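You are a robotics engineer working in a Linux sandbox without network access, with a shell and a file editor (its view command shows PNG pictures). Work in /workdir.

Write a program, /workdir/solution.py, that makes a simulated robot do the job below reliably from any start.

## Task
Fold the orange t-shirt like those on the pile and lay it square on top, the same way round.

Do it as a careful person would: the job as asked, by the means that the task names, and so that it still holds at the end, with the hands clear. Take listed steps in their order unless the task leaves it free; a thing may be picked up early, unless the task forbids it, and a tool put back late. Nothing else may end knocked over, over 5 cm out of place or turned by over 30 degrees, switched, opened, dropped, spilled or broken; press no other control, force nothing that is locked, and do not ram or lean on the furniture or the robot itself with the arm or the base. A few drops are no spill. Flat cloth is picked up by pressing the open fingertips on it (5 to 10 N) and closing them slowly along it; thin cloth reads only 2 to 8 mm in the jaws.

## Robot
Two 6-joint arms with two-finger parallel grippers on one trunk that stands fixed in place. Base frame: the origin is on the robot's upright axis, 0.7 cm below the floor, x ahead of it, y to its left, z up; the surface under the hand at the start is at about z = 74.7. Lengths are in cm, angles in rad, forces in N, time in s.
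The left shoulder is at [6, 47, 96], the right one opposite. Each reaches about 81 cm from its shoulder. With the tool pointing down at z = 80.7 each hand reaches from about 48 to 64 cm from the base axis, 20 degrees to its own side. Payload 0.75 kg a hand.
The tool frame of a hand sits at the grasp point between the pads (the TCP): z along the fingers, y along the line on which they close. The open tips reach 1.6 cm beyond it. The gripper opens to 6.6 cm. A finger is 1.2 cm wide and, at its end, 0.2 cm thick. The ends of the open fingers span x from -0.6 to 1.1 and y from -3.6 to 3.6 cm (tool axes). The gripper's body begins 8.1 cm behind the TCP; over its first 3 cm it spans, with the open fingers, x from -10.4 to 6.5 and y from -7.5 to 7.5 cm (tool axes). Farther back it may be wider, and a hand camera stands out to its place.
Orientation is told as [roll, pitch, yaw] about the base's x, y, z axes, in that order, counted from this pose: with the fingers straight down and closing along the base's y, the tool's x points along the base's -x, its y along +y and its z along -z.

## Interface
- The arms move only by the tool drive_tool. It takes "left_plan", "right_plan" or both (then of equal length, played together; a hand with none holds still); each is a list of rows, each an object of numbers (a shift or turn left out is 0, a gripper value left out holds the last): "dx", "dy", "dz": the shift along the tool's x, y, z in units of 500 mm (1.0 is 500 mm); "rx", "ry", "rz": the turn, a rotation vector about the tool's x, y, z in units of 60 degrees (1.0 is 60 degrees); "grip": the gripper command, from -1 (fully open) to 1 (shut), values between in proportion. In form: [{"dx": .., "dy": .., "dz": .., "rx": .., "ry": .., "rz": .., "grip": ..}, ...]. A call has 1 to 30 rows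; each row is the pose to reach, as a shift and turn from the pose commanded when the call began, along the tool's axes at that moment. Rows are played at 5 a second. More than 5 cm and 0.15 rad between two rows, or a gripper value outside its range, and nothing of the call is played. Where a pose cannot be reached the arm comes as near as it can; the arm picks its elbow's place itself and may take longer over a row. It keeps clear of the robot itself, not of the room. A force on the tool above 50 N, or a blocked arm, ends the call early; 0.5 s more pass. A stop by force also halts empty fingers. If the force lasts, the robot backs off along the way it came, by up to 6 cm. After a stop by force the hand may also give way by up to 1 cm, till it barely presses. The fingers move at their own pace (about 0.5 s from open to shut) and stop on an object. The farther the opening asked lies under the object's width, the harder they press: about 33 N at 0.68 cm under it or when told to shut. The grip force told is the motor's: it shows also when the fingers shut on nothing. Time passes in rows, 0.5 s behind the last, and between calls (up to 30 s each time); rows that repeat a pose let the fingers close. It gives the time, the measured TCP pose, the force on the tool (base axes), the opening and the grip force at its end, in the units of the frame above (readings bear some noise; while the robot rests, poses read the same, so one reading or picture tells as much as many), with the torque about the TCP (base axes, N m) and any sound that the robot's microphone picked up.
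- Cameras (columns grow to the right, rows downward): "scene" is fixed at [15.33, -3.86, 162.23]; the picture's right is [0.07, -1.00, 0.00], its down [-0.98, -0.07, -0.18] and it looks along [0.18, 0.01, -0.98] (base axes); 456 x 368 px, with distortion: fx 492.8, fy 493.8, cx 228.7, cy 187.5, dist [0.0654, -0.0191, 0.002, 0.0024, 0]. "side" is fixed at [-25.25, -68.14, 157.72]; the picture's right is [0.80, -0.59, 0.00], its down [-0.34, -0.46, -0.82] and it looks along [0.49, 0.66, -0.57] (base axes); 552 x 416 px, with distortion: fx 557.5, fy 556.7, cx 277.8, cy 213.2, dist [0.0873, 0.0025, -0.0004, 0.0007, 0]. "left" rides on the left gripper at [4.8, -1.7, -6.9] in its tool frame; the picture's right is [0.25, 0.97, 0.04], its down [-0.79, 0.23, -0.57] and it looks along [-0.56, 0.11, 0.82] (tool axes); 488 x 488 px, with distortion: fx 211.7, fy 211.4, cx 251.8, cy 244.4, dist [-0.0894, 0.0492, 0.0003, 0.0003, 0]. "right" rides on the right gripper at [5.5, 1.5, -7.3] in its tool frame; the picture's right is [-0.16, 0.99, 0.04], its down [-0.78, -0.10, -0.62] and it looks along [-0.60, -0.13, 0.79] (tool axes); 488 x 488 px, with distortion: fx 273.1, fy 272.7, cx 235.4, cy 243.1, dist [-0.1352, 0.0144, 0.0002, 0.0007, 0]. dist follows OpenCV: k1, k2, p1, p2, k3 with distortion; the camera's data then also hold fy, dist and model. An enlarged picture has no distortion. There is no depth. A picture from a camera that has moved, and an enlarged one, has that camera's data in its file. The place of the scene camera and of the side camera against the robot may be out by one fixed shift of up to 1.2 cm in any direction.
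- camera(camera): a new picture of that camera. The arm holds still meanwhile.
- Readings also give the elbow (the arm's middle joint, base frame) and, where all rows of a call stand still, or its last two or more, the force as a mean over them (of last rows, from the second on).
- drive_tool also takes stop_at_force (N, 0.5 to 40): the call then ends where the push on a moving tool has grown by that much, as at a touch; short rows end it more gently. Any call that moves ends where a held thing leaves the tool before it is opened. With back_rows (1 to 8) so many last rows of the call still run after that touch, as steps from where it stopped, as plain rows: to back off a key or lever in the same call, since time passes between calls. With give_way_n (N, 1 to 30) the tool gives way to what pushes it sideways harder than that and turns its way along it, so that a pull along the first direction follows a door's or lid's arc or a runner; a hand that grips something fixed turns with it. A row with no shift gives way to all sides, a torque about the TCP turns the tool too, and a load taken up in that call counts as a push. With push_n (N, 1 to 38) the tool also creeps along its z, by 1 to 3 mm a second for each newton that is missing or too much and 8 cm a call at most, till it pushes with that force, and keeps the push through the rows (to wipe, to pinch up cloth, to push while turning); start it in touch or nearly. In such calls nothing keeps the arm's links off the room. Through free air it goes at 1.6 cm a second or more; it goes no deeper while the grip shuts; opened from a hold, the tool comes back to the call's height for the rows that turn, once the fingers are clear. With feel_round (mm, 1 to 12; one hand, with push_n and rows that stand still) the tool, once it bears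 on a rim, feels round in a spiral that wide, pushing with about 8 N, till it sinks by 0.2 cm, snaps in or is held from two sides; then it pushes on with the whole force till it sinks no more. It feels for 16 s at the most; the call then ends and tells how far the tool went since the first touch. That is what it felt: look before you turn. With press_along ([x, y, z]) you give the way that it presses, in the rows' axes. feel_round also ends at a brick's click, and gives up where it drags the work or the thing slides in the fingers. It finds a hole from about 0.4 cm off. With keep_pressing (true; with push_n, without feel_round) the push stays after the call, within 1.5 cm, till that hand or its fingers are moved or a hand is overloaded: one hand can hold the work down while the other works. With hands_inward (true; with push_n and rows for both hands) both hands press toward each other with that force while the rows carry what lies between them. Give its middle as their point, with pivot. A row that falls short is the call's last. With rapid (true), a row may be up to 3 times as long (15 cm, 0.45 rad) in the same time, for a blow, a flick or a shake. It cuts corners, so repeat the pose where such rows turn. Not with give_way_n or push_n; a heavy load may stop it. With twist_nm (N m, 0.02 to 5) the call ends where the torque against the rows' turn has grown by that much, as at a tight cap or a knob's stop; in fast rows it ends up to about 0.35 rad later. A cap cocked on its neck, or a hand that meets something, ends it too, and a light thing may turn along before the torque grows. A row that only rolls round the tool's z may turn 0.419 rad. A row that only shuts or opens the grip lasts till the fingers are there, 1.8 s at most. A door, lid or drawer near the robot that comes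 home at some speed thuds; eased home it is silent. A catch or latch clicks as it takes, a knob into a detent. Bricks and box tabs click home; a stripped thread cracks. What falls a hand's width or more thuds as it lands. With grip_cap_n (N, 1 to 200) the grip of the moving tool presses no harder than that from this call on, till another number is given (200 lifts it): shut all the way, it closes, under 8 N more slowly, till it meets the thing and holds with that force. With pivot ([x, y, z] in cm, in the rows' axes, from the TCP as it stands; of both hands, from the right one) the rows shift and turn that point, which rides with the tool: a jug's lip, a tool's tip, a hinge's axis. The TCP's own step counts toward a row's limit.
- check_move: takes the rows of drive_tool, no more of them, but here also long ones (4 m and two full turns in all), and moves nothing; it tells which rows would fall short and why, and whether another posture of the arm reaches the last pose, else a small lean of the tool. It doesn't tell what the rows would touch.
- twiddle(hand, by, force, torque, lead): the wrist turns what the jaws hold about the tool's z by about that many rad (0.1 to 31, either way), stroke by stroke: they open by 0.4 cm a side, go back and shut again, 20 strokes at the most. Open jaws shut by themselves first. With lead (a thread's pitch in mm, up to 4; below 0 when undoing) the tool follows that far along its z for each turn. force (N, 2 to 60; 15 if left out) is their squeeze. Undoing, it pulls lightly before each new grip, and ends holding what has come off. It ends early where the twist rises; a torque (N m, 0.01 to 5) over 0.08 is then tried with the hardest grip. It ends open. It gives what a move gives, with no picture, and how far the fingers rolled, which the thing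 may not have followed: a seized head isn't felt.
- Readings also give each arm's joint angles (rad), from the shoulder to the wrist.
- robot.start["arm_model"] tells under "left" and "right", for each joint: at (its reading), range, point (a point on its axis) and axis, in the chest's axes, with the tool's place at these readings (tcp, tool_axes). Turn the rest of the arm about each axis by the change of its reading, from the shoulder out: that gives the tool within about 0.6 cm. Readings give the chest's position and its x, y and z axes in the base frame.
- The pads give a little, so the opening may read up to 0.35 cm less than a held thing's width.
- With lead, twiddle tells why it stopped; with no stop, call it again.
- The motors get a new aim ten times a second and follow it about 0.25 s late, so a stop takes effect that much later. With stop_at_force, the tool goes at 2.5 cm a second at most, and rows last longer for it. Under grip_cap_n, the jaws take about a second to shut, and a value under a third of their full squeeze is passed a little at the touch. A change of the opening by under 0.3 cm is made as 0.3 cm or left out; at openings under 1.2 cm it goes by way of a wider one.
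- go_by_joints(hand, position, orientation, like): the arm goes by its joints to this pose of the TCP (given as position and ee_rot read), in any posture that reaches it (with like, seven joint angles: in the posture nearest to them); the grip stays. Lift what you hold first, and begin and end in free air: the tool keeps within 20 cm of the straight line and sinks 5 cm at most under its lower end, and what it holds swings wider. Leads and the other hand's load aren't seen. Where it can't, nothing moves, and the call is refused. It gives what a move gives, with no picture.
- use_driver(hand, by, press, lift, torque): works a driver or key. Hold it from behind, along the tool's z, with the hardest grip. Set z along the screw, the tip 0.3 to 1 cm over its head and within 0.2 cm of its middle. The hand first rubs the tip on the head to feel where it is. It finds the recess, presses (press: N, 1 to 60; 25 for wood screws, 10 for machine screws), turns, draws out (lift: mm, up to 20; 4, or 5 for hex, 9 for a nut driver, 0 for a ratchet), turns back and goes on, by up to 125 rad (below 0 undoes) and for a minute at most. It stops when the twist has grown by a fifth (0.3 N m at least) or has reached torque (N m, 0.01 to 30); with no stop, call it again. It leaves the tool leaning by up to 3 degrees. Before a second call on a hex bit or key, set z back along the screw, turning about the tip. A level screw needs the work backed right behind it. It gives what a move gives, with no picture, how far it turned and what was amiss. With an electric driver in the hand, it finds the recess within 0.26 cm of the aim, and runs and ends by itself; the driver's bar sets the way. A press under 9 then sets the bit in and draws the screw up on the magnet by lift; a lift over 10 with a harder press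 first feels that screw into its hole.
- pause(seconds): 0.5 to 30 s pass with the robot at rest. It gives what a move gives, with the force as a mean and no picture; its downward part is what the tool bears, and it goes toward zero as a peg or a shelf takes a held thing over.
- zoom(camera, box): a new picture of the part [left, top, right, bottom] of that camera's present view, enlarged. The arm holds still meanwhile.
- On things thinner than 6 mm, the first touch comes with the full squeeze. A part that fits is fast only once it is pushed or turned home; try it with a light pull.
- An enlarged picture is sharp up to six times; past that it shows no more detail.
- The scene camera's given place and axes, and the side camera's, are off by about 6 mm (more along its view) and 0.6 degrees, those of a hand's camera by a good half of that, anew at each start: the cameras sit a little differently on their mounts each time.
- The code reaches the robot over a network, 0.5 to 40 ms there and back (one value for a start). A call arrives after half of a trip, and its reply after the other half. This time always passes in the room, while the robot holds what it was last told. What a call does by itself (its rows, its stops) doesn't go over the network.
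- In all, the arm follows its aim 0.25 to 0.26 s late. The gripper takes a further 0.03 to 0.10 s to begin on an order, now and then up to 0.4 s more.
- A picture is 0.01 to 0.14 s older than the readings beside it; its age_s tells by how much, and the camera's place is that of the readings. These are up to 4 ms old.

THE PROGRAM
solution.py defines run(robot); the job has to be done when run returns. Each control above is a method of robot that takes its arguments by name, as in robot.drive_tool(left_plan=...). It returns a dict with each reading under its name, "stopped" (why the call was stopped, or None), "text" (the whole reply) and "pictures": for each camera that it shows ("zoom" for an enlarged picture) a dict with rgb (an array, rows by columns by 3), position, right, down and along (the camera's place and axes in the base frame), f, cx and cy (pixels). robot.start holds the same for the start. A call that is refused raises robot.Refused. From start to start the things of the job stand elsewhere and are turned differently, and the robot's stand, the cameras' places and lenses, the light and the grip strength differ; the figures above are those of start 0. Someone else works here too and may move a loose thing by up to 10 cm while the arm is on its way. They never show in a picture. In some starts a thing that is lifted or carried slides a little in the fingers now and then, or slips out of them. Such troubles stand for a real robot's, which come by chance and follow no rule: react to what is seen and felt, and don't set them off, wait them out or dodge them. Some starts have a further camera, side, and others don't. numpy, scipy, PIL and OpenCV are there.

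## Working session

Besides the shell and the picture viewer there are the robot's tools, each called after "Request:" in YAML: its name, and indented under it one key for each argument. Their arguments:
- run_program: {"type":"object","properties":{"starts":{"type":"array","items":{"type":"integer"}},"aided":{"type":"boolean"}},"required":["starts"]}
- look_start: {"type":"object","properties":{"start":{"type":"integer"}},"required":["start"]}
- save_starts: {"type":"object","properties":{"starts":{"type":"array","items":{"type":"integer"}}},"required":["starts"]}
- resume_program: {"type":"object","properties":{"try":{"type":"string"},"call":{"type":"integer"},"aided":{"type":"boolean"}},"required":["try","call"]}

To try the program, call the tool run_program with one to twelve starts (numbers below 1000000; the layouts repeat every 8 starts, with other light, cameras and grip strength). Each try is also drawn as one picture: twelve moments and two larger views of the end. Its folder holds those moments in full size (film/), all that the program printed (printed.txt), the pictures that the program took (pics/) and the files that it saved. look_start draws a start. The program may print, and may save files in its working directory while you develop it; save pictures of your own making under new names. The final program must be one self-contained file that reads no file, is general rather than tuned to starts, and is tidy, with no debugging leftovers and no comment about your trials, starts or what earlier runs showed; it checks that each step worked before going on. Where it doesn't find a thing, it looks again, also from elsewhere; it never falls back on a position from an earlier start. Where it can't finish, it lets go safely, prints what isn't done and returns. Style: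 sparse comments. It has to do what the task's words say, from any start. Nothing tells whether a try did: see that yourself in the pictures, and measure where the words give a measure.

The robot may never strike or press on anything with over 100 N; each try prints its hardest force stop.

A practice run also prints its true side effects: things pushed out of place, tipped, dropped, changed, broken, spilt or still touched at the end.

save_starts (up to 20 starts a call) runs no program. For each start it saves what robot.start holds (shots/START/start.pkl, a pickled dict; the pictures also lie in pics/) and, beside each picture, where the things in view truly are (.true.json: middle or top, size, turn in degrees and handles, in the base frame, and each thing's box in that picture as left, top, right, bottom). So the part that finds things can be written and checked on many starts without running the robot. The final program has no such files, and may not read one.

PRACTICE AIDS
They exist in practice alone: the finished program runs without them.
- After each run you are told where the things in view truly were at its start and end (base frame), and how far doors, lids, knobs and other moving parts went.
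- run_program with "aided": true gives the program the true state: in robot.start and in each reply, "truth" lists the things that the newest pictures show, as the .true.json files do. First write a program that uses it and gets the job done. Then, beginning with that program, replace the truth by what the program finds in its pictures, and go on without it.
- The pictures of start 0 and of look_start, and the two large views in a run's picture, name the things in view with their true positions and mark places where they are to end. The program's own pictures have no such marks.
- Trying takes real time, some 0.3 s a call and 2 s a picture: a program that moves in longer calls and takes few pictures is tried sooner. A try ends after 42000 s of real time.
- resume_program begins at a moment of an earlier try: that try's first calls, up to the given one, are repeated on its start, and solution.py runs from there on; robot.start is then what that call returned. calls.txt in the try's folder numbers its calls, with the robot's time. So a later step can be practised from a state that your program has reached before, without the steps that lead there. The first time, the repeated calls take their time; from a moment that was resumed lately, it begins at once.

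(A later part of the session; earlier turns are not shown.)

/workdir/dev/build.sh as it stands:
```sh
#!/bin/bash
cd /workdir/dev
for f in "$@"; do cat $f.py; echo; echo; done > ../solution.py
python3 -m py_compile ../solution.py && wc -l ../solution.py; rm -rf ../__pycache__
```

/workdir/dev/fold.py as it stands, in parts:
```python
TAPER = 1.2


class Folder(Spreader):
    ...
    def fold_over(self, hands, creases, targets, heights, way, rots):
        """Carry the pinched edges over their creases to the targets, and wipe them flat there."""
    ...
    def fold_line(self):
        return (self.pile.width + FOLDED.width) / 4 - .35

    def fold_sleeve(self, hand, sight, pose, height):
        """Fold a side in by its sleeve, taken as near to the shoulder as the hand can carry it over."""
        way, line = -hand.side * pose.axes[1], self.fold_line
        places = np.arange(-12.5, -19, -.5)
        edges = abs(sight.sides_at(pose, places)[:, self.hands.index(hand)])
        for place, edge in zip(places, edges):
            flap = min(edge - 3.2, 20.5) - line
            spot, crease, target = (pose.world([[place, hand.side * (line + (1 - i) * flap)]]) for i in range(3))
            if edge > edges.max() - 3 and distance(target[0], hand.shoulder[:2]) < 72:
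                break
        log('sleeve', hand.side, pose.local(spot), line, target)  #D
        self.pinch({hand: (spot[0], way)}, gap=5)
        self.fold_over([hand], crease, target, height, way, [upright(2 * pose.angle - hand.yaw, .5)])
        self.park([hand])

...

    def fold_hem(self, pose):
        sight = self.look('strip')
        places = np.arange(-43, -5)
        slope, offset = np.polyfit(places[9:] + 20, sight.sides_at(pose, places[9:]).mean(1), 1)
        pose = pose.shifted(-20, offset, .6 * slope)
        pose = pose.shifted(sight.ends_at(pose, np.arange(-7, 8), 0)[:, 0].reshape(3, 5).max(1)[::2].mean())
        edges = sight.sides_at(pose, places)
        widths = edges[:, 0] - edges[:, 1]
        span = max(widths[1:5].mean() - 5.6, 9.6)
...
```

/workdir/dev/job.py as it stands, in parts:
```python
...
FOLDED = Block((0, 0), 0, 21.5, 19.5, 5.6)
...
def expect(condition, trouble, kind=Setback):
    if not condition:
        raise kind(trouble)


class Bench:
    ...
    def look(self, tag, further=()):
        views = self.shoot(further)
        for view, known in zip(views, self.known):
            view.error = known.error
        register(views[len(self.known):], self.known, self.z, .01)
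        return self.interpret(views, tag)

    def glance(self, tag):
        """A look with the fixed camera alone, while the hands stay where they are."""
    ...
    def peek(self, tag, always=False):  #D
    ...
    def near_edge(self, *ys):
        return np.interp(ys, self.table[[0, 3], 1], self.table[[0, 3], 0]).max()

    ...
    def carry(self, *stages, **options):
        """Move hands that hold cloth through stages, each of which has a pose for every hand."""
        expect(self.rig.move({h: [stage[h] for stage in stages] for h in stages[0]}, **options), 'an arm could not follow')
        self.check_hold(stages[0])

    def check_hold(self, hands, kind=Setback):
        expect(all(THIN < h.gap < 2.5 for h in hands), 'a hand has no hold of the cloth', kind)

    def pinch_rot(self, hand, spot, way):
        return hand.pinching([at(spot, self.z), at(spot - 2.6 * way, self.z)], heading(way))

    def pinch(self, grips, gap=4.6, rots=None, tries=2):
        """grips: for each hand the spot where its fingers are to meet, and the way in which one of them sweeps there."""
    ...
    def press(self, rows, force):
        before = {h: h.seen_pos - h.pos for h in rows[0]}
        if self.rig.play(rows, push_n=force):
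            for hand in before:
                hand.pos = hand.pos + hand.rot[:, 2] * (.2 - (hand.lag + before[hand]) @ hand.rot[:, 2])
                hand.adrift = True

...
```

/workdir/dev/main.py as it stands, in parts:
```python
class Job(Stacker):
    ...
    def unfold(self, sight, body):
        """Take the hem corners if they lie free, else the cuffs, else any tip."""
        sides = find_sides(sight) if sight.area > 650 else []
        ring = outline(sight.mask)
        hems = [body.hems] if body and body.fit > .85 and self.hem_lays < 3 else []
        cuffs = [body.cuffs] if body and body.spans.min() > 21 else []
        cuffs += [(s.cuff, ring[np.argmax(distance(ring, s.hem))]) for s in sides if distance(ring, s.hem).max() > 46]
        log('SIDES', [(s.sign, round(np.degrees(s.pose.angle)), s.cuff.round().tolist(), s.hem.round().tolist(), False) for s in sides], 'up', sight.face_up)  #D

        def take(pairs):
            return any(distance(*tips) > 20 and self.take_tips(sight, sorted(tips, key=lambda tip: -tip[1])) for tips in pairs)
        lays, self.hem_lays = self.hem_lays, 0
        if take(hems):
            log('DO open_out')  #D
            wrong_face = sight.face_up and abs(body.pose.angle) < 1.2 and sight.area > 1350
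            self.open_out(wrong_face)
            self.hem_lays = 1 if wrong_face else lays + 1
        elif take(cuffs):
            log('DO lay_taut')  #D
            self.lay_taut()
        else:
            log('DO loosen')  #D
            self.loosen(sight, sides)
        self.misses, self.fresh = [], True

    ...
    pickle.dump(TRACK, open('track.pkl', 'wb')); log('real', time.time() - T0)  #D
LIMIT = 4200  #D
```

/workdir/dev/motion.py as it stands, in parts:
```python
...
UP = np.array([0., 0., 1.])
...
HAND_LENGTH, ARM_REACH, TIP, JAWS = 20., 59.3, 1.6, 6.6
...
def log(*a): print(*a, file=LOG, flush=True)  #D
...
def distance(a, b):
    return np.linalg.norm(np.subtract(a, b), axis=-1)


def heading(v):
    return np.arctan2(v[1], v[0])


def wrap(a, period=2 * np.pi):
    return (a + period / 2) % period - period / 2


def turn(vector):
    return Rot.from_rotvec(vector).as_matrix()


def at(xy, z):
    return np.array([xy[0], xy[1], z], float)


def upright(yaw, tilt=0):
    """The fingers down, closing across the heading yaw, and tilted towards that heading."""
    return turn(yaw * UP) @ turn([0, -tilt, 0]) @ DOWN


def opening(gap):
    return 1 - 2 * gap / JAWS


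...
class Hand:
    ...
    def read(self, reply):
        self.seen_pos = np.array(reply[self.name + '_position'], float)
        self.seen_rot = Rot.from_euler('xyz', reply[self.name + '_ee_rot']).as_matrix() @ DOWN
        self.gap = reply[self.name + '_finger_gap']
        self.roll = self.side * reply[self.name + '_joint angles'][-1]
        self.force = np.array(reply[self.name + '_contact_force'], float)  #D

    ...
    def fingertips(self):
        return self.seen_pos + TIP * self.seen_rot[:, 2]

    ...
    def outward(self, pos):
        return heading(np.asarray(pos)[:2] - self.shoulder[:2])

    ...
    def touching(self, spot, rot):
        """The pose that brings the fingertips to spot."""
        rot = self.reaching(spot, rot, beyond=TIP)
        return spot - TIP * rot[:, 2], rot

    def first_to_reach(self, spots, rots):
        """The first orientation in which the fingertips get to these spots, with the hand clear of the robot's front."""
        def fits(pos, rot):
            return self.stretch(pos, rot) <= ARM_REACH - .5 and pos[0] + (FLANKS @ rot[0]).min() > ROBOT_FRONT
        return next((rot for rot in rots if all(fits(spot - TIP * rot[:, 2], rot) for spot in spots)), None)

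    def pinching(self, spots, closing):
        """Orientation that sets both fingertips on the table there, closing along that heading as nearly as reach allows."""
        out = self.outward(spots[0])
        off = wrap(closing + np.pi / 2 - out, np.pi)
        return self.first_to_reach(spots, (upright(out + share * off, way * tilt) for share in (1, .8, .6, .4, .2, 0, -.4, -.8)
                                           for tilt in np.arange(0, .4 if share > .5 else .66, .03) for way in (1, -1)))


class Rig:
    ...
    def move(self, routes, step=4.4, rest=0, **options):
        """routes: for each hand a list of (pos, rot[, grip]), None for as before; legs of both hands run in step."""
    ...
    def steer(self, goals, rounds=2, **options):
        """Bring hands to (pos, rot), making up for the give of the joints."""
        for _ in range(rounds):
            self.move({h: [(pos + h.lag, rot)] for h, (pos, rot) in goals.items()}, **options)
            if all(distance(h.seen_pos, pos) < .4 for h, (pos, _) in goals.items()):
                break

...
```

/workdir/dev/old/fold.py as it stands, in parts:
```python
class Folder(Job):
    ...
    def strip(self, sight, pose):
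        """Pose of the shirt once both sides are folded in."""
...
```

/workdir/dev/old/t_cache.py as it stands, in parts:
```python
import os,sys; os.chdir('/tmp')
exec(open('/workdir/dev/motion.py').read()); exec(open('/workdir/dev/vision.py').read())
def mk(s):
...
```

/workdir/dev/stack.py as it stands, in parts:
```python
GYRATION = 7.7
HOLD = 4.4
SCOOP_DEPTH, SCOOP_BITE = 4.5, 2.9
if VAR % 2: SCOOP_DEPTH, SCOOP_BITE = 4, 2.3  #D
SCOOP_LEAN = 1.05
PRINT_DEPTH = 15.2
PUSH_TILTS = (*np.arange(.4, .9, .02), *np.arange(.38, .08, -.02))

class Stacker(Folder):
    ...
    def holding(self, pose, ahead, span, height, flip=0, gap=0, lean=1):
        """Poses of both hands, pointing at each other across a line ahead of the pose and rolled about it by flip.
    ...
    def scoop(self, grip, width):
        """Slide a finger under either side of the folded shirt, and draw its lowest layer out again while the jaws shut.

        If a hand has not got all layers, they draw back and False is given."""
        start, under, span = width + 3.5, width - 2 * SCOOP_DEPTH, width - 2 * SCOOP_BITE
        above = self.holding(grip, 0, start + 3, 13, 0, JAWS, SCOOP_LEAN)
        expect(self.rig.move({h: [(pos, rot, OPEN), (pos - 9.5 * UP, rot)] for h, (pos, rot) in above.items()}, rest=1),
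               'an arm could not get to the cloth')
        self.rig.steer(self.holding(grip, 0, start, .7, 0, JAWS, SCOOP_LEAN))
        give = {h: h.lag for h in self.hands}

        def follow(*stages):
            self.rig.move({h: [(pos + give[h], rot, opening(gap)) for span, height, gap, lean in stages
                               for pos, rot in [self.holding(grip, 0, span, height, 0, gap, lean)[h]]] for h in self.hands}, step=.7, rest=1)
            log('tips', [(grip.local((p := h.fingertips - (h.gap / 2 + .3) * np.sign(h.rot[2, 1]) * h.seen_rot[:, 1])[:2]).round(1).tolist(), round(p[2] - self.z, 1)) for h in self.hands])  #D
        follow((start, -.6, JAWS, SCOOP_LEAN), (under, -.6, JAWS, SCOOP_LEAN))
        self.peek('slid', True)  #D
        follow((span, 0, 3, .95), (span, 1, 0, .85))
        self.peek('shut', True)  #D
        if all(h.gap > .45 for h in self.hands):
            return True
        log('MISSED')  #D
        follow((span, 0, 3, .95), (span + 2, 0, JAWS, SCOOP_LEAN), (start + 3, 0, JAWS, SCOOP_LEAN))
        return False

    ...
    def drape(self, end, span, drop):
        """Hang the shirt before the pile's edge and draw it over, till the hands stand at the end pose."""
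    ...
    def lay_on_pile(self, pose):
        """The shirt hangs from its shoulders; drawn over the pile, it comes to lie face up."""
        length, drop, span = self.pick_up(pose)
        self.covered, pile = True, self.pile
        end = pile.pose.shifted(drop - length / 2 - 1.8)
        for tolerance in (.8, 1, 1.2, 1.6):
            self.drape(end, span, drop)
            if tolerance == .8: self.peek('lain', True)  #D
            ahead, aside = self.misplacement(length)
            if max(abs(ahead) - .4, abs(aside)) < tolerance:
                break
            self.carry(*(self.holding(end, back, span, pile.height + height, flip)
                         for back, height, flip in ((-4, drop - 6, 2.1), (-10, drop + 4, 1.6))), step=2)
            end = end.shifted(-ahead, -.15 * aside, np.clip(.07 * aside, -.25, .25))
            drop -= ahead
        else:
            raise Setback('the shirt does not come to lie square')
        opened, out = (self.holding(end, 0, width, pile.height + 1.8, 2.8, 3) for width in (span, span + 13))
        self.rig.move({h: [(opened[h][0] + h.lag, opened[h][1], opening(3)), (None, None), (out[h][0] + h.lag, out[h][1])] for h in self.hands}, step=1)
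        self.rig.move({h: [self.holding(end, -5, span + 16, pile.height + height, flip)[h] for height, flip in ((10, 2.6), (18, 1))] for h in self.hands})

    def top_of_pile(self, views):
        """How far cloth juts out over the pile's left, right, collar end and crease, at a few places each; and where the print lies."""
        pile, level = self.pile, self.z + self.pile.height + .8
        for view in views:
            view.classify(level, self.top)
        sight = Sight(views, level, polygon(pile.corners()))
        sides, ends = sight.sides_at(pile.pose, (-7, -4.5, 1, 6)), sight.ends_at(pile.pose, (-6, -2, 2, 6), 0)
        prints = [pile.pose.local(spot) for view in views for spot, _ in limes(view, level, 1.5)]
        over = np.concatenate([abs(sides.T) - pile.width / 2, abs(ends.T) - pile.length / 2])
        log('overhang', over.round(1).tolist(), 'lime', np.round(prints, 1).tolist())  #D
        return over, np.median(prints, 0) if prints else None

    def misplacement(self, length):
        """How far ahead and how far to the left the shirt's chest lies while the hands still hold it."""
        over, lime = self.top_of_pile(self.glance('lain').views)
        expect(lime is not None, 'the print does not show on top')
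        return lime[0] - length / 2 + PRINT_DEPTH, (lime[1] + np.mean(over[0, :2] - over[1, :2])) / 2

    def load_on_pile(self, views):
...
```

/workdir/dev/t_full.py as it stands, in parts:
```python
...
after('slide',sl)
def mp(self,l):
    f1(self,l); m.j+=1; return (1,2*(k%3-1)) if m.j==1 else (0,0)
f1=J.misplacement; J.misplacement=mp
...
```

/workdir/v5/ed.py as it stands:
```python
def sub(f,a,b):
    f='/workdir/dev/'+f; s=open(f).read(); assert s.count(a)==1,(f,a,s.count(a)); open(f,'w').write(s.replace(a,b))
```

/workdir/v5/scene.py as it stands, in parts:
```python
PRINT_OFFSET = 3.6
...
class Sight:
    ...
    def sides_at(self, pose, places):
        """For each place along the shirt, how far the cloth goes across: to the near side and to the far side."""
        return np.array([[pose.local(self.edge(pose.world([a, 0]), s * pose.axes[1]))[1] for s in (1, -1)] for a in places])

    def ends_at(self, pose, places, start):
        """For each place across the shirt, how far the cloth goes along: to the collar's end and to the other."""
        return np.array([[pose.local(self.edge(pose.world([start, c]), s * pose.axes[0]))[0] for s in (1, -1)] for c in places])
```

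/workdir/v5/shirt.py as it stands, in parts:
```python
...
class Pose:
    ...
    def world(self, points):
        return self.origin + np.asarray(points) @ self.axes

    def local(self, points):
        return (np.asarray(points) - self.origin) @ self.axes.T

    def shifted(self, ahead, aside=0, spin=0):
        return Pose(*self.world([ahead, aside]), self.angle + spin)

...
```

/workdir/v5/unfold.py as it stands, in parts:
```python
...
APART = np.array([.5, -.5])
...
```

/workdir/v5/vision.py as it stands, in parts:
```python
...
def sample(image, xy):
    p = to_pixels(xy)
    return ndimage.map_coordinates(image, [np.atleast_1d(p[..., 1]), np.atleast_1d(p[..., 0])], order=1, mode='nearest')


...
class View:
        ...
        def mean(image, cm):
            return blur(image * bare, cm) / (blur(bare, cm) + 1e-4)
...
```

```bash
cd /workdir; grep -h "^drawn\|^strip" runs/048*/log.txt runs/04[0-5]*/log.txt | cut -c1-330
```

```text
strip [76.42  1.99] 0.1977887896075273 widths [18.9 19.5 20.5 21.1 21.4 21.5 21.7 21.7 21.  20.8 20.4 20.1 19.7] middles [-0.55 -0.35 -0.25 -0.05  0.1   0.25  0.15  0.15  0.2   0.1  -0.1  -0.55 -1.05] hems [-49.1 -48.4]
drawn 12.079379910625317 true 11.700427342623 seen -11.550000000000006
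strip [74.92  1.27] 1.621544588116976 widths [19.5 20.3 20.5 20.8 21.1 21.2 21.3 21.2 21.  21.  21.2 22.4 23.1] middles [-0.05 -0.15 -0.15 -0.1   0.05  0.1   0.15  0.1   0.2   0.2   0.3  -0.4  -0.65] hems [-48.5 -48. ]
drawn 12.1580899950055 true 12.714165328483034 seen -12.649999999999997
strip [73.86  0.89] 0.5342484494208198 widths [17.4 18.3 19.  19.3 19.4 19.7 19.9 19.9 19.7 20.2 20.6 21.1 21.6] middles [ 0.    0.05  0.1   0.15  0.1  -0.15 -0.25 -0.25 -0.05  0.2   0.2   0.05  0.  ] hems [-46.2 -46.9]
drawn 12.190393394808279 true 9.542536350467836 seen -9.150000000000006
strip [74.64  3.71] 3.894505751238455 widths [17.4 18.2 18.8 19.7 20.  20.6 21.4 21.3 20.8 20.4 21.1 23.3 24.5] middles [ 0.2   0.1  -0.    0.05 -0.   -0.1  -0.1  -0.05 -0.1  -0.4  -0.25  0.35  0.85] hems [-47.3 -48. ]
strip [75.17  1.98] 2.6601064126561047 widths [17.4 17.5 18.9 20.  21.1 21.3 21.5 21.3 20.6 19.7 19.9 21.2 21.8] middles [ 0.1   0.65  0.25  0.1   0.05 -0.15 -0.25 -0.25 -0.2   0.15  0.45  0.3  -0.1 ] hems [-45.3 -45.2]
drawn 12.11068238500679 true 11.228535078094563 seen -14.050000000000002
strip [75.43 -0.63] -2.049933406110004 widths [18.7 19.6 19.9 20.3 20.3 20.1 19.8 19.7 19.7 19.6 19.4 19.4 19.1] middles [-0.15 -0.2  -0.05  0.05  0.15  0.15  0.1   0.15  0.25  0.2  -0.1  -0.6  -0.45] hems [-47.4 -48.1]
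drawn 12.200122142266164 true 10.965856099730646 seen -10.75
strip [73.9   3.36] 3.4630305564956068 widths [20.3 20.2 20.5 20.9 20.8 20.3 19.8 19.6 19.6 19.6 19.4 19.3 19.4] middles [-0.35 -0.2  -0.05  0.15  0.1  -0.05 -0.2  -0.1   0.    0.1   0.1  -0.05 -0.1 ] hems [-47.1 -48.4]
drawn 12.186012580019899 true 12.560652849274991 seen -12.249999999999995
strip [73.3  -0.17] -1.1328814351955245 widths [16.4 16.4 17.4 18.3 18.7 18.7 18.3 17.9 17.5 17.5 18.1 18.4 18.3] middles [-0.1   0.4   0.1   0.05  0.15  0.25  0.05 -0.05 -0.25 -0.15 -0.15 -0.    0.25] hems [-46.9 -47.6]
drawn 12.243399431271698 true 10.716809226630847 seen -10.649999999999997
strip [73.8   2.96] 4.291072276101563 widths [18.9 19.3 19.8 20.2 20.3 20.2 19.8 19.6 19.2 18.8 17.8 18.  18. ] middles [-0.05 -0.05 -0.1  -0.1  -0.25 -0.3  -0.2  -0.1   0.    0.2   0.5   0.4   0.2 ] hems [-48.2 -48.8]
drawn 12.164861851945904 true 13.572398461583722 seen -13.549999999999995
strip [75.36  1.72] 0.3039510005418455 widths [17.8 18.3 18.8 18.7 18.9 19.3 19.2 18.8 18.3 18.2 19.2 20.9 21. ] middles [-0.5  -0.35 -0.3  -0.15 -0.05  0.15  0.3   0.2   0.15  0.   -0.5  -0.25  0.2 ] hems [-48.  -48.9]
drawn 12.246067922268548 true 11.78346298844274 seen [-11.8 -11.7 -12.3 -12.7 -12.8 -12.8 -12.8 -12.8 -12.5 -11.8 -11.5 -12.1 -22.  -22.  -22. ] [np.float64(22.12252567750565), np.float64(22.051777142570373)]
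strip [73.72  1.28] 9.750643381107041 widths [20.  21.4 22.  22.4 22.8 23.3 23.5 23.3 23.3 23.6 23.6 22.5 18.4] middles [ 1.5   1.2   0.9   0.4   0.1  -0.05  0.05  0.15 -0.15 -0.5  -0.8  -0.35  1.4 ] hems [-47.8 -45.8]
strip [73.87 -1.25] -2.2272045099523026 widths [12.2 13.3 14.3 15.2 15.7 16.4 17.1 17.9 18.7 19.4 20.5 22.  22.6] middles [-0.3  -0.25 -0.25 -0.1  -0.05  0.    0.05  0.05 -0.05 -0.1  -0.05  0.2   0.  ] hems [-49.1 -49.2]
strip [74.89  0.81] 1.5460869469515066 widths [14.  14.5 15.1 15.8 16.5 16.9 17.3 17.7 17.9 18.3 18.5 20.  21.2] middles [-0.8  -0.65 -0.45 -0.3  -0.05  0.05  0.15  0.05  0.15  0.25  0.25  0.   -0.5 ] hems [-48.6 -48.6]
drawn 12.31095563445136 true 11.834272263219233 seen [-12.7 -12.1 -11.5 -11.7 -12.1 -12.4 -12.6 -12.7 -12.9 -12.9 -12.9 -12.7 -12.4 -12.2 -22. ] [np.float64(22.080607046764328), np.float64(22.05192221332787)]
strip [73.46 -4.08] -4.992821396697461 widths [15.9 16.6 16.9 17.4 18.1 18.4 18.8 19.1 19.5 19.8 20.1 20.6 20.8] middles [-0.05 -0.1  -0.05 -0.   -0.05  0.    0.1   0.15  0.25  0.2   0.05 -0.3  -0.3 ] hems [-48.9 -48.3]
drawn 12.227519029950702 true 12.003749414245528 seen [-12.1 -11.6 -11.9 -12.1 -12.5 -12.7 -12.9 -13.1 -13.  -12.7 -12.3 -12.2 -13.  -13.6 -14. ] [np.float64(22.020854249413347), np.float64(22.049627660416974)]
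strip [75.49  3.87] 3.294898090125396 widths [ 3.8 12.2 14.8 15.2 15.1 14.7 13.7 13.1 16.2 19.5 16.1 14.1 13.7] middles [ 0.7  -1.6  -1.7  -1.1  -0.65 -0.05  0.45  1.05 -0.3  -1.95 -0.45  0.45  0.95] hems [-41.3 -40.8]
strip [73.41  0.13] -1.7487630038238535 widths [15.7 16.8 17.6 18.4 19.4 20.  20.6 20.5 20.3 20.5 20.7 20.7 20.5] middles [-0.45 -0.3  -0.2  -0.1   0.    0.    0.    0.05  0.05  0.05  0.05 -0.05 -0.25] hems [-49.3 -48.6]
drawn 12.207146466301111 true 13.462912017836265 seen [-15.2 -15.  -14.6 -14.  -13.4 -13.2 -13.5 -14.1 -14.3 -14.3 -14.3 -14.3 -14.  -13.6 -13.9] [np.float64(21.989684198928657), np.float64(22.02036065623807)]
strip [74.61 -1.05] -1.4265484303751046 widths [14.6 15.2 16.  17.1 17.7 18.1 18.7 19.3 19.5 19.9 20.5 21.1 21.8] middles [-0.4  -0.3  -0.2  -0.25 -0.25 -0.15 -0.05  0.05  0.05  0.15  0.05  0.05  0.2 ] hems [-49.7 -49.4]
drawn 12.246830159676588 true 12.332882874656685 seen [-13.  -12.4 -12.5 -12.8 -13.1 -13.2 -13.2 -13.3 -13.1 -13.  -12.6 -12.3 -12.9 -13.9 -14.4] [np.float64(22.021922213327883), np.float64(22.01136191681529)]
strip [75.2   1.53] -1.625690567397247 widths [16.1 17.2 17.7 18.3 18.6 18.7 18.9 19.1 19.1 19.1 19.2 19.7 19.5] middles [-0.25 -0.2   0.05  0.15 -0.    0.05  0.05  0.05  0.15  0.05 -0.1  -0.15 -0.35] hems [-49.5 -48.8]
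drawn 12.134625882457868 true 13.018832512940628 seen [-14.4 -14.1 -13.4 -12.9 -13.2 -13.6 -14.  -14.2 -14.3 -14.4 -14.5 -14.4 -14.2 -14.3 -15.4] [np.float64(22.03185948057626), np.float64(21.97974701870143)]
strip [73.43  2.33] 1.9320159378944426 widths [13.4 14.2 15.2 16.3 17.3 18.1 18.7 19.1 19.5 19.5 19.3 19.5 18.5] middles [ 0.2   0.2   0.2   0.15  0.15 -0.05 -0.05 -0.15 -0.25 -0.15  0.05  0.25  0.25] hems [-47.1 -46.3]
drawn 12.189757370880137 true 12.319902597017556 seen [-12.9 -12.8 -12.7 -12.6 -12.7 -12.8 -12.7 -12.7 -12.3 -11.9 -12.2 -13.4 -13.9 -14.3 -14.9] [np.float64(21.999684198928648), np.float64(22.070297861014552)]
strip [73.81  1.6 ] 4.167042883735238 widths [14.  15.  15.9 16.8 17.6 18.6 19.5 20.1 20.6 20.9 21.5 22.  24. ] middles [ 0.7   0.3   0.15 -0.1  -0.1  -0.2  -0.15  0.05  0.1   0.25  0.15 -0.1  -0.  ] hems [-48.9 -47.8]
strip [73.12 -0.51] -2.171261736496078 widths [15.8 16.5 16.9 17.3 17.7 18.2 18.3 19.  19.2 19.8 20.3 20.8 21.3] middles [-0.4  -0.25 -0.15 -0.25 -0.25 -0.2  -0.05  0.1   0.2   0.2   0.15  0.   -0.05] hems [-48.7 -48.7]
drawn 12.135808455819873 true 12.399999999999999 seen [-13.9 -13.2 -12.6 -12.4 -12.8 -13.1 -12.9 -13.  -13.2 -13.  -12.6 -12.4 -12.9 -13.7 -14.1] [np.float64(22.039324261786575), np.float64(22.090241344597516)]
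strip [74.71  1.75] 0.5677947377209258 widths [16.8 17.8 18.7 19.5 20.3 20.6 20.9 21.1 21.  20.7 21.3 21.7 21.8] middles [-0.1   0.    0.05 -0.05 -0.05  0.1   0.15  0.05  0.   -0.15 -0.15  0.05  0.1 ] hems [-47.  -48.3]
drawn 12.201635301621327 true 11.00318135813457 seen [-11.4 -10.8 -11.1 -11.4 -11.7 -11.9 -12.  -12.  -12.1 -11.9 -11.6 -11.2 -10.9 -11.5 -22. ] [np.float64(21.93029786101455), np.float64(22.00036065623806)]
strip [74.63  1.63] 1.1393142730684207 widths [12.7 13.5 14.5 15.4 16.  17.2 17.9 18.3 18.9 19.1 19.3 20.6 22.1] middles [-0.85 -0.85 -0.75 -0.6  -0.4  -0.2   0.05  0.15  0.25  0.25 -0.05  0.   -0.15] hems [-47.9 -48. ]
drawn 12.176994293214108 true 11.834272263219233 seen [-12.7 -12.1 -11.4 -11.6 -12.  -12.1 -12.4 -12.5 -12.5 -12.6 -12.6 -12.5 -12.2 -22.  -22. ] [np.float64(21.960429730016855), np.float64(21.990360656238067)]
strip [73.56  5.05] 5.684232266708714 widths [18.9 19.6 21.2 21.5 21.5 21.4 21.  20.6 20.4 19.8 19.3 18.9 18.2] middles [ 0.65  0.5   0.   -0.15 -0.15 -0.    0.1  -0.    0.   -0.    0.05  0.05  0.1 ] hems [-48.6 -47.6]
drawn 12.232201729076603 true 11.574541027617471 seen [-11.8 -11.4 -11.8 -12.1 -12.3 -12.3 -12.4 -12.3 -12.2 -12.3 -11.9 -11.7 -11.5 -12.3 -13.1] [np.float64(22.16971482367252), np.float64(22.07147723063639)]
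```

```bash
cd /workdir/dev; mkdir -p ../v6; cp *.py ../v6/; cat > /tmp/e1.py <<'EOF'
from ed import sub
# pinch
sub('motion.py', '''    def pinching(self, spots, closing):
        """Orientation that sets both fingertips on the table there, closing along that heading as nearly as reach allows."""
        out = self.outward(spots[0])
        off = wrap(closing + np.pi / 2 - out, np.pi)
        return self.first_to_reach(spots, (upright(out + share * off, way * tilt) for share in (1, .8, .6, .4, .2, 0, -.4, -.8)
                                           for tilt in np.arange(0, .4 if share > .5 else .66, .03) for way in (1, -1)))
''', '''    def pinching(self, spots, way, lean):
        """Orientation that sets both fingertips down there, closing along that way as nearly as reach allows and leaning along it."""
        out = self.outward(spots[0])
        off = wrap(heading(way) + np.pi / 2 - out, np.pi)
        rots = (upright(out + share * off, sign * tilt) for share in (1, .8, .6, .4, .2, 0, -.4, -.8)
                for tilt in np.arange(0, .4 if share > .5 else .66, .03) for sign in (1, -1))
        return self.first_to_reach(spots, (turn(np.copysign(lean, rot[:2, 1] @ way) * np.cross(rot[:, 1], UP)) @ rot for rot in rots))
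''')
sub('job.py', '''        return hand.pinching([at(spot, self.z), at(spot - 2.6 * way, self.z)], heading(way))
''', '''        """If reach allows, the sweeping finger touches first and the arm has room to press."""
        for lean, depth in ((.08, 2), (0, 0)):
            rot = hand.pinching([at(xy, self.z - depth) for xy in (spot, spot - 2.6 * way)], way, lean)
            if rot is not None:
                return rot
''')
sub('main.py', "if body and body.spans.min() > 21 else []", "if body and body.fit > .72 and body.spans.min() > 21 else []")
# sleeves
sub('fold.py', "(self.pile.width + FOLDED.width) / 4 - .35", "(self.pile.width + FOLDED.width) / 4 - .85")
sub('fold.py', "pose.world([[place, hand.side * (line + (1 - i) * flap)]])", "pose.world([[place - .6 * i, hand.side * (line + (1 - i) * flap)]])")
sub('fold.py', "distance(target[0], hand.shoulder[:2]) < 72:", "distance(target[0], hand.shoulder[:2]) < 71.5:")
sub('fold.py', '''        self.fold_over([hand], crease, target, height, way,''', '''
        # The more cloth the jaws have gathered, the shorter is the flap.
        target += np.clip(18 * (.28 - hand.gap), -2.5, 2) * way
        self.fold_over([hand], crease, target, height, way,''')
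s=open('fold.py').read()
i=s.index("    def fold_hem(self, pose):")
s=s[:i]+'''    def draw_nearer(self, pose, held, ends, rots, strip):
        """Draw the strip by its raised hem till the hands reach the ends, and into view if need be; gives its new pose."""
        def raised(draw):
            return {h: h.touching(at(spot, self.z + 22), rots[h]) for h, spot in zip(self.hands, pose.world(held + [SLACK - draw, 0]))}

        def in_view(draw):
            return sample(self.known[0].seen * 1., pose.world([[1 - draw, 7], [1 - draw, -7]])).min() > .5
        shoulders = [h.shoulder[:2] for h in self.hands]
        draws = [d for d in np.arange(5, 12.5, .5) if distance(pose.world(ends - [d, 0]), shoulders).max() < 69.3] or [13]
        self.carry(raised(2), step=2.5)
        self.rig.steer(raised(next((d for d in draws if in_view(d - 1.5)), draws[0])), step=2)
        self.check_hold(self.hands)
        drawn = np.mean([p[0] - pose.local(h.fingertips[:2])[0] for h, p in zip(self.hands, held)]) + SLACK
        n0 = self.tee.get('neck', 0) if self.tee else 0  #D
        sight, short = self.glance('drawn'), 0
        collar = np.median(sight.ends_at(pose, range(-7, 8), -drawn - 6)[:, 0]) + .65
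        if in_view(-collar) and abs(collar + drawn) < 4:
            short = collar + drawn
        chest = np.arange(-11, -4)
        moves = sight.sides_at(pose, chest + short - drawn) - strip.sides_at(pose, chest)
        moves = moves[abs(moves[:, 0] - moves[:, 1]) < .7]
        log('drawn', drawn, 'true', self.tee and pose.local(n0[:2]) - pose.local(self.tee['neck'][:2]), 'seen', collar, 'short', short, 'moves', moves.mean(1))  #D
        return pose.shifted(max(short, 1.5 * short) - drawn, np.median(moves) if len(moves) > 2 else 0)

    def fold_hem(self, pose):
        sight = self.look('strip')
        places = np.arange(-43, -5)
        slope, offset = np.polyfit(places[9:] + 20, sight.sides_at(pose, places[9:]).mean(1), 1)
        pose = pose.shifted(-20, offset, .6 * slope)
        pose = pose.shifted(sight.ends_at(pose, np.arange(-7, 8), 0)[:, 0].reshape(3, 5).max(1)[::2].mean())
        edges = sight.sides_at(pose, places)
        widths = edges[:, 0] - edges[:, 1]
        span = max(widths[1:5].mean() - 4.6, 9.6)
        across = edges[1:5].mean() + span * APART
        hems = sight.ends_at(pose, across, -30)[:, 1]
        log('strip', pose.origin, np.degrees(pose.angle), 'widths', widths[::3], 'middles', edges.mean(1)[::3], 'hems', hems)  #D
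        expect(abs(widths[-18:].mean() - self.pile.width) < 2.8 and widths.max() < self.pile.width + 2.5 and widths[2:].min() > 13,
               'the sides are not folded to width')
        held, way = np.column_stack([hems + 4.8, across]), pose.axes[0]
        held[:, 0] += np.maximum(0, self.near_edge(-6, 6) + 6.5 - pose.world(held)[:, 0])

        # The hands stand back to back; they lean, if the robot's front lets them, so that the outer fingers scrape up every layer.
        lean = np.clip((pose.world(held)[:, 0].min() - 29.1) / 10, -.25, .12)
        rots = {h: upright(pose.angle + 1.45 * h.side, -.22) for h in self.hands}
        self.pinch({h: (spot, way) for h, spot in zip(self.hands, pose.world(held))}, 6.2,
                   {h: turn(-lean * at(pose.axes[1], 0)) @ rot for h, rot in rots.items()})
        self.peek('hem')  #D
        held[:, 1] += APART
        ends = np.column_stack([hems.min() - .3 - held[:, 0], held[:, 1] - across.mean() + edges[-18:].mean()])
        pose = self.draw_nearer(pose, held, ends, rots, sight)
        self.fold_over(self.hands, pose.world((held + ends) / 2), pose.world(ends), (3.4, 3.4), way, rots.values())
        return pose
'''
s=s.replace("TAPER = 1.2\n","TAPER = 1.2\nSLACK = 10.2\n")
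open('fold.py','w').write(s)
# scoop
sub('stack.py', "if VAR % 2: SCOOP_DEPTH, SCOOP_BITE = 4, 2.3  #D\n", "")
sub('stack.py', "HOLD = 4.4", "HOLD = 5")
sub('stack.py', "PRINT_DEPTH = 15.2\n", "")
sub('stack.py', "width + 3.5, width - 2 * SCOOP_DEPTH", "width + 6, width - 2 * SCOOP_DEPTH")
sub('stack.py', '''        give = {h: h.lag for h in self.hands}

        def follow(*stages):
            self.rig.move({h: [(pos + give[h], rot, opening(gap)) for span, height, gap, lean in stages
                               for pos, rot in [self.holding(grip, 0, span, height, 0, gap, lean)[h]]] for h in self.hands}, step=.7, rest=1)
''', '''        give, lowest = {h: h.lag for h in self.hands}, dict.fromkeys(self.hands, -.8)

        def follow(*stages):
            self.rig.move({h: [(pos + give[h], rot, opening(gap)) for span, height, gap, lean in stages
                               for pos, rot in [self.holding(grip, 0, span, max(height, lowest[h]), 0, gap, lean)[h]]]
                           for h in self.hands}, step=.8)
''')
sub('stack.py', '''        follow((start, -.6, JAWS, SCOOP_LEAN), (under, -.6, JAWS, SCOOP_LEAN))
''', '''
        # A finger that digs into the table is raised till it slides on.
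        for apart in np.linspace(start, under, 6):
            stuck = True
            while stuck:
                follow((apart, -1, JAWS, SCOOP_LEAN))
                stuck = [h for h in self.hands if h.side * (give[h] - h.lag)[:2] @ grip.axes[1] > .9 and lowest[h] < .3]
                lowest.update({h: lowest[h] + .15 for h in stuck})
        log('lowest', list(lowest.values()))  #D
''')
sub('stack.py', "(start + 3, 0, JAWS, SCOOP_LEAN))", "(start + 1, 0, JAWS, SCOOP_LEAN))")
sub('stack.py', "follow((span, 0, 3, .95), (span, 1, 0, .85))", "follow((span, 0, 3, .95), *[(span, 1, 0, .85)] * 2)")
# lay
s=open('stack.py').read()
i=s.index("        end = pile.pose.shifted(drop - length / 2 - 1.8)"); j=s.index("    def top_of_pile")
s=s[:i]+'''        end = pile.pose.shifted(drop - length / 2 - 2.3)
        for _ in range(3):
            self.drape(end, span, drop)
            self.peek('lain', True)  #D
            ahead, aside = self.misplacement()
            if abs(ahead) < 1.6 and abs(aside) < 1.3:
                break
            self.carry(*(self.holding(end, back, span, pile.height + height, flip)
                         for back, height, flip in ((-4, drop - 6, 2.1), (-10, drop + 4, 1.6))), step=2)
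            end = end.shifted(-ahead, -.15 * aside, np.clip(.07 * aside, -.25, .25))
            drop -= ahead

        # One hand keeps its hold while the other draws its finger out from under the shirt.
        for hand in self.hands:
            (opened, rot), (out, _) = (self.holding(end, ahead, width, pile.height + 1.3, 2.8, 3)[hand] for ahead, width in ((0, span), (3, span + 13)))
            away = [self.holding(end, -5, span + 16, pile.height + height, flip)[hand] for height, flip in ((10, 2.6), (18, 1))]
            self.rig.move({hand: [(opened + hand.lag, rot, opening(3)), (None, None), (out + hand.lag, rot)]}, step=1)
            self.peek('left', True)  #D
            self.rig.move({hand: away})

'''+s[j:]
open('stack.py','w').write(s)
sub('stack.py', '''    def misplacement(self, length):
        """How far ahead and how far to the left the shirt's chest lies while the hands still hold it."""
        over, lime = self.top_of_pile(self.glance('lain').views)
        expect(lime is not None, 'the print does not show on top')
        return lime[0] - length / 2 + PRINT_DEPTH, (lime[1] + np.mean(over[0, :2] - over[1, :2])) / 2
''', '''    def misplacement(self):
        """How far ahead and how far to the left the shirt's chest lies while the hands still hold it, if that can be seen."""
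        over, lime = self.top_of_pile(self.glance('lain').views)
        if lime is None or over[:2, :2].min() < -1:
            return 0, 0
        return lime[0] + PRINT_OFFSET + .4, (lime[1] + np.mean(over[0, :2] - over[1, :2])) / 2
''')
EOF
PYTHONPATH=. python3 /tmp/e1.py; sed -i 's/^def mp(self,l):/def mp(self):/; s/f1(self,l); m.j/f1(self); m.j/; s/return (1,2\*(k%3-1))/return (2,2*(k%3-1))/' t_full.py; grep -n "ends_at(pose, np.arange(-7, 8), 0)" fold.py; ./build.sh motion vision scene shirt job unfold fold stack main; (timeout 400 python3 t_full.py 12 2>&1 | tail -30)
```

```text
92:        pose = pose.shifted(sight.ends_at(pose, np.arange(-7, 8), 0)[:, 0].reshape(3, 5).max(1)[::2].mean())
1645 ../solution.py
layout 1
layout 2
```

```bash
cd /workdir/dev; grep -c DONE /tmp/mock/log.txt; grep "SETBACK\|FAILED\|Error\|^drawn\|^lowest\|^pinch" /tmp/mock/log.txt | cut -c1-200 | head -40; sed -i 's/^LIMIT = 4200/LIMIT = 4800/' main.py; ./build.sh motion vision scene shirt job unfold fold stack main
```

```text
2
pinch left [42.99  3.11] 48 [  5.   0. -42.]
pinch right [40.12 -1.71] 85 [ 5.  0. -5.]
pinch left [40.12  1.71] -85 [-5.  0.  5.]
pinch left [31.45 24.17] -62 [-5.  0. 28.]
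pinch right [ 57.27 -10.66] 136 [  5. -15.  45.]
pinch left [58.06 13.62] -135 [ -5. -14. -43.]
pinch right [ 58.13 -13.56] 133 [  5. -14.  42.]
pinch left [29.96 -2.04] 45 [  5.   0. -45.]
pinch right [53.91 -1.97] 134 [  5. -22.  42.]
pinch left [58.43 20.52] -90 [-5.  0. -0.]
pinch right [ 58.38 -20.48] 90 [ 5.  0. -0.]
pinch left [31.1 14. ] -90 [-5.  0. -0.]
pinch right [ 30.9 -13.8] 90 [ 5.  0. -0.]
pinch left [31.07  7.23] 0 [-7. 12. 82.]
pinch right [31.05 -7.27] 0 [  7.  12. -82.]
drawn 7.999999999999979 true [0. 0.] seen -4.249999999999971 short 0 moves [ 0. -0. -0.  0.  0.  0.  0.]
lowest [-0.8, -0.8]
pinch left [42.99  3.11] 48 [  5.   0. -42.]
pinch right [40.11 -1.71] 85 [ 5.  0. -5.]
pinch left [40.11  1.71] -86 [-5.  0.  4.]
pinch left [31.45 24.17] -62 [-5.  0. 28.]
pinch right [ 57.27 -10.67] 136 [  5. -15.  45.]
pinch left [58.07 13.62] -134 [ -5. -14. -43.]
pinch right [ 58.13 -13.56] 133 [  5. -14.  42.]
pinch left [29.96 -2.04] 45 [  5.   0. -45.]
pinch right [53.91 -1.97] 134 [  5. -22.  42.]
pinch left [58.71 22.02] -88 [-5.  0.  2.]
pinch right [ 57.81 -19.05] 92 [5. 0. 2.]
pinch left [30.41 14.28] -88 [-5.  0.  2.]
pinch right [ 31.59 -13.53] 92 [5. 0. 2.]
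pinch left [30.89  7.7 ] 2 [-7. 12. 84.]
pinch right [31.46 -6.79] 2 [  7.  12. -79.]
drawn 7.999999999999975 true [0. 0.] seen -4.3499999999999766 short 0 moves [ 0.1   0.   -0.1  -0.1  -0.    0.1  -0.05]
lowest [-0.8, -0.8]
SETBACK the shirt does not lie evenly
pinch left [28.84 13.92] -43 [   5.    0. -133.]
pinch right [ 29.93 -13.23] 50 [ -5.   0. 140.]
pinch left [58.71 22.02] -88 [-5.  0.  2.]
pinch right [ 57.81 -19.05] 92 [5. 0. 2.]
pinch left [30.41 14.28] -88 [-5.  0.  2.]
1645 ../solution.py
```

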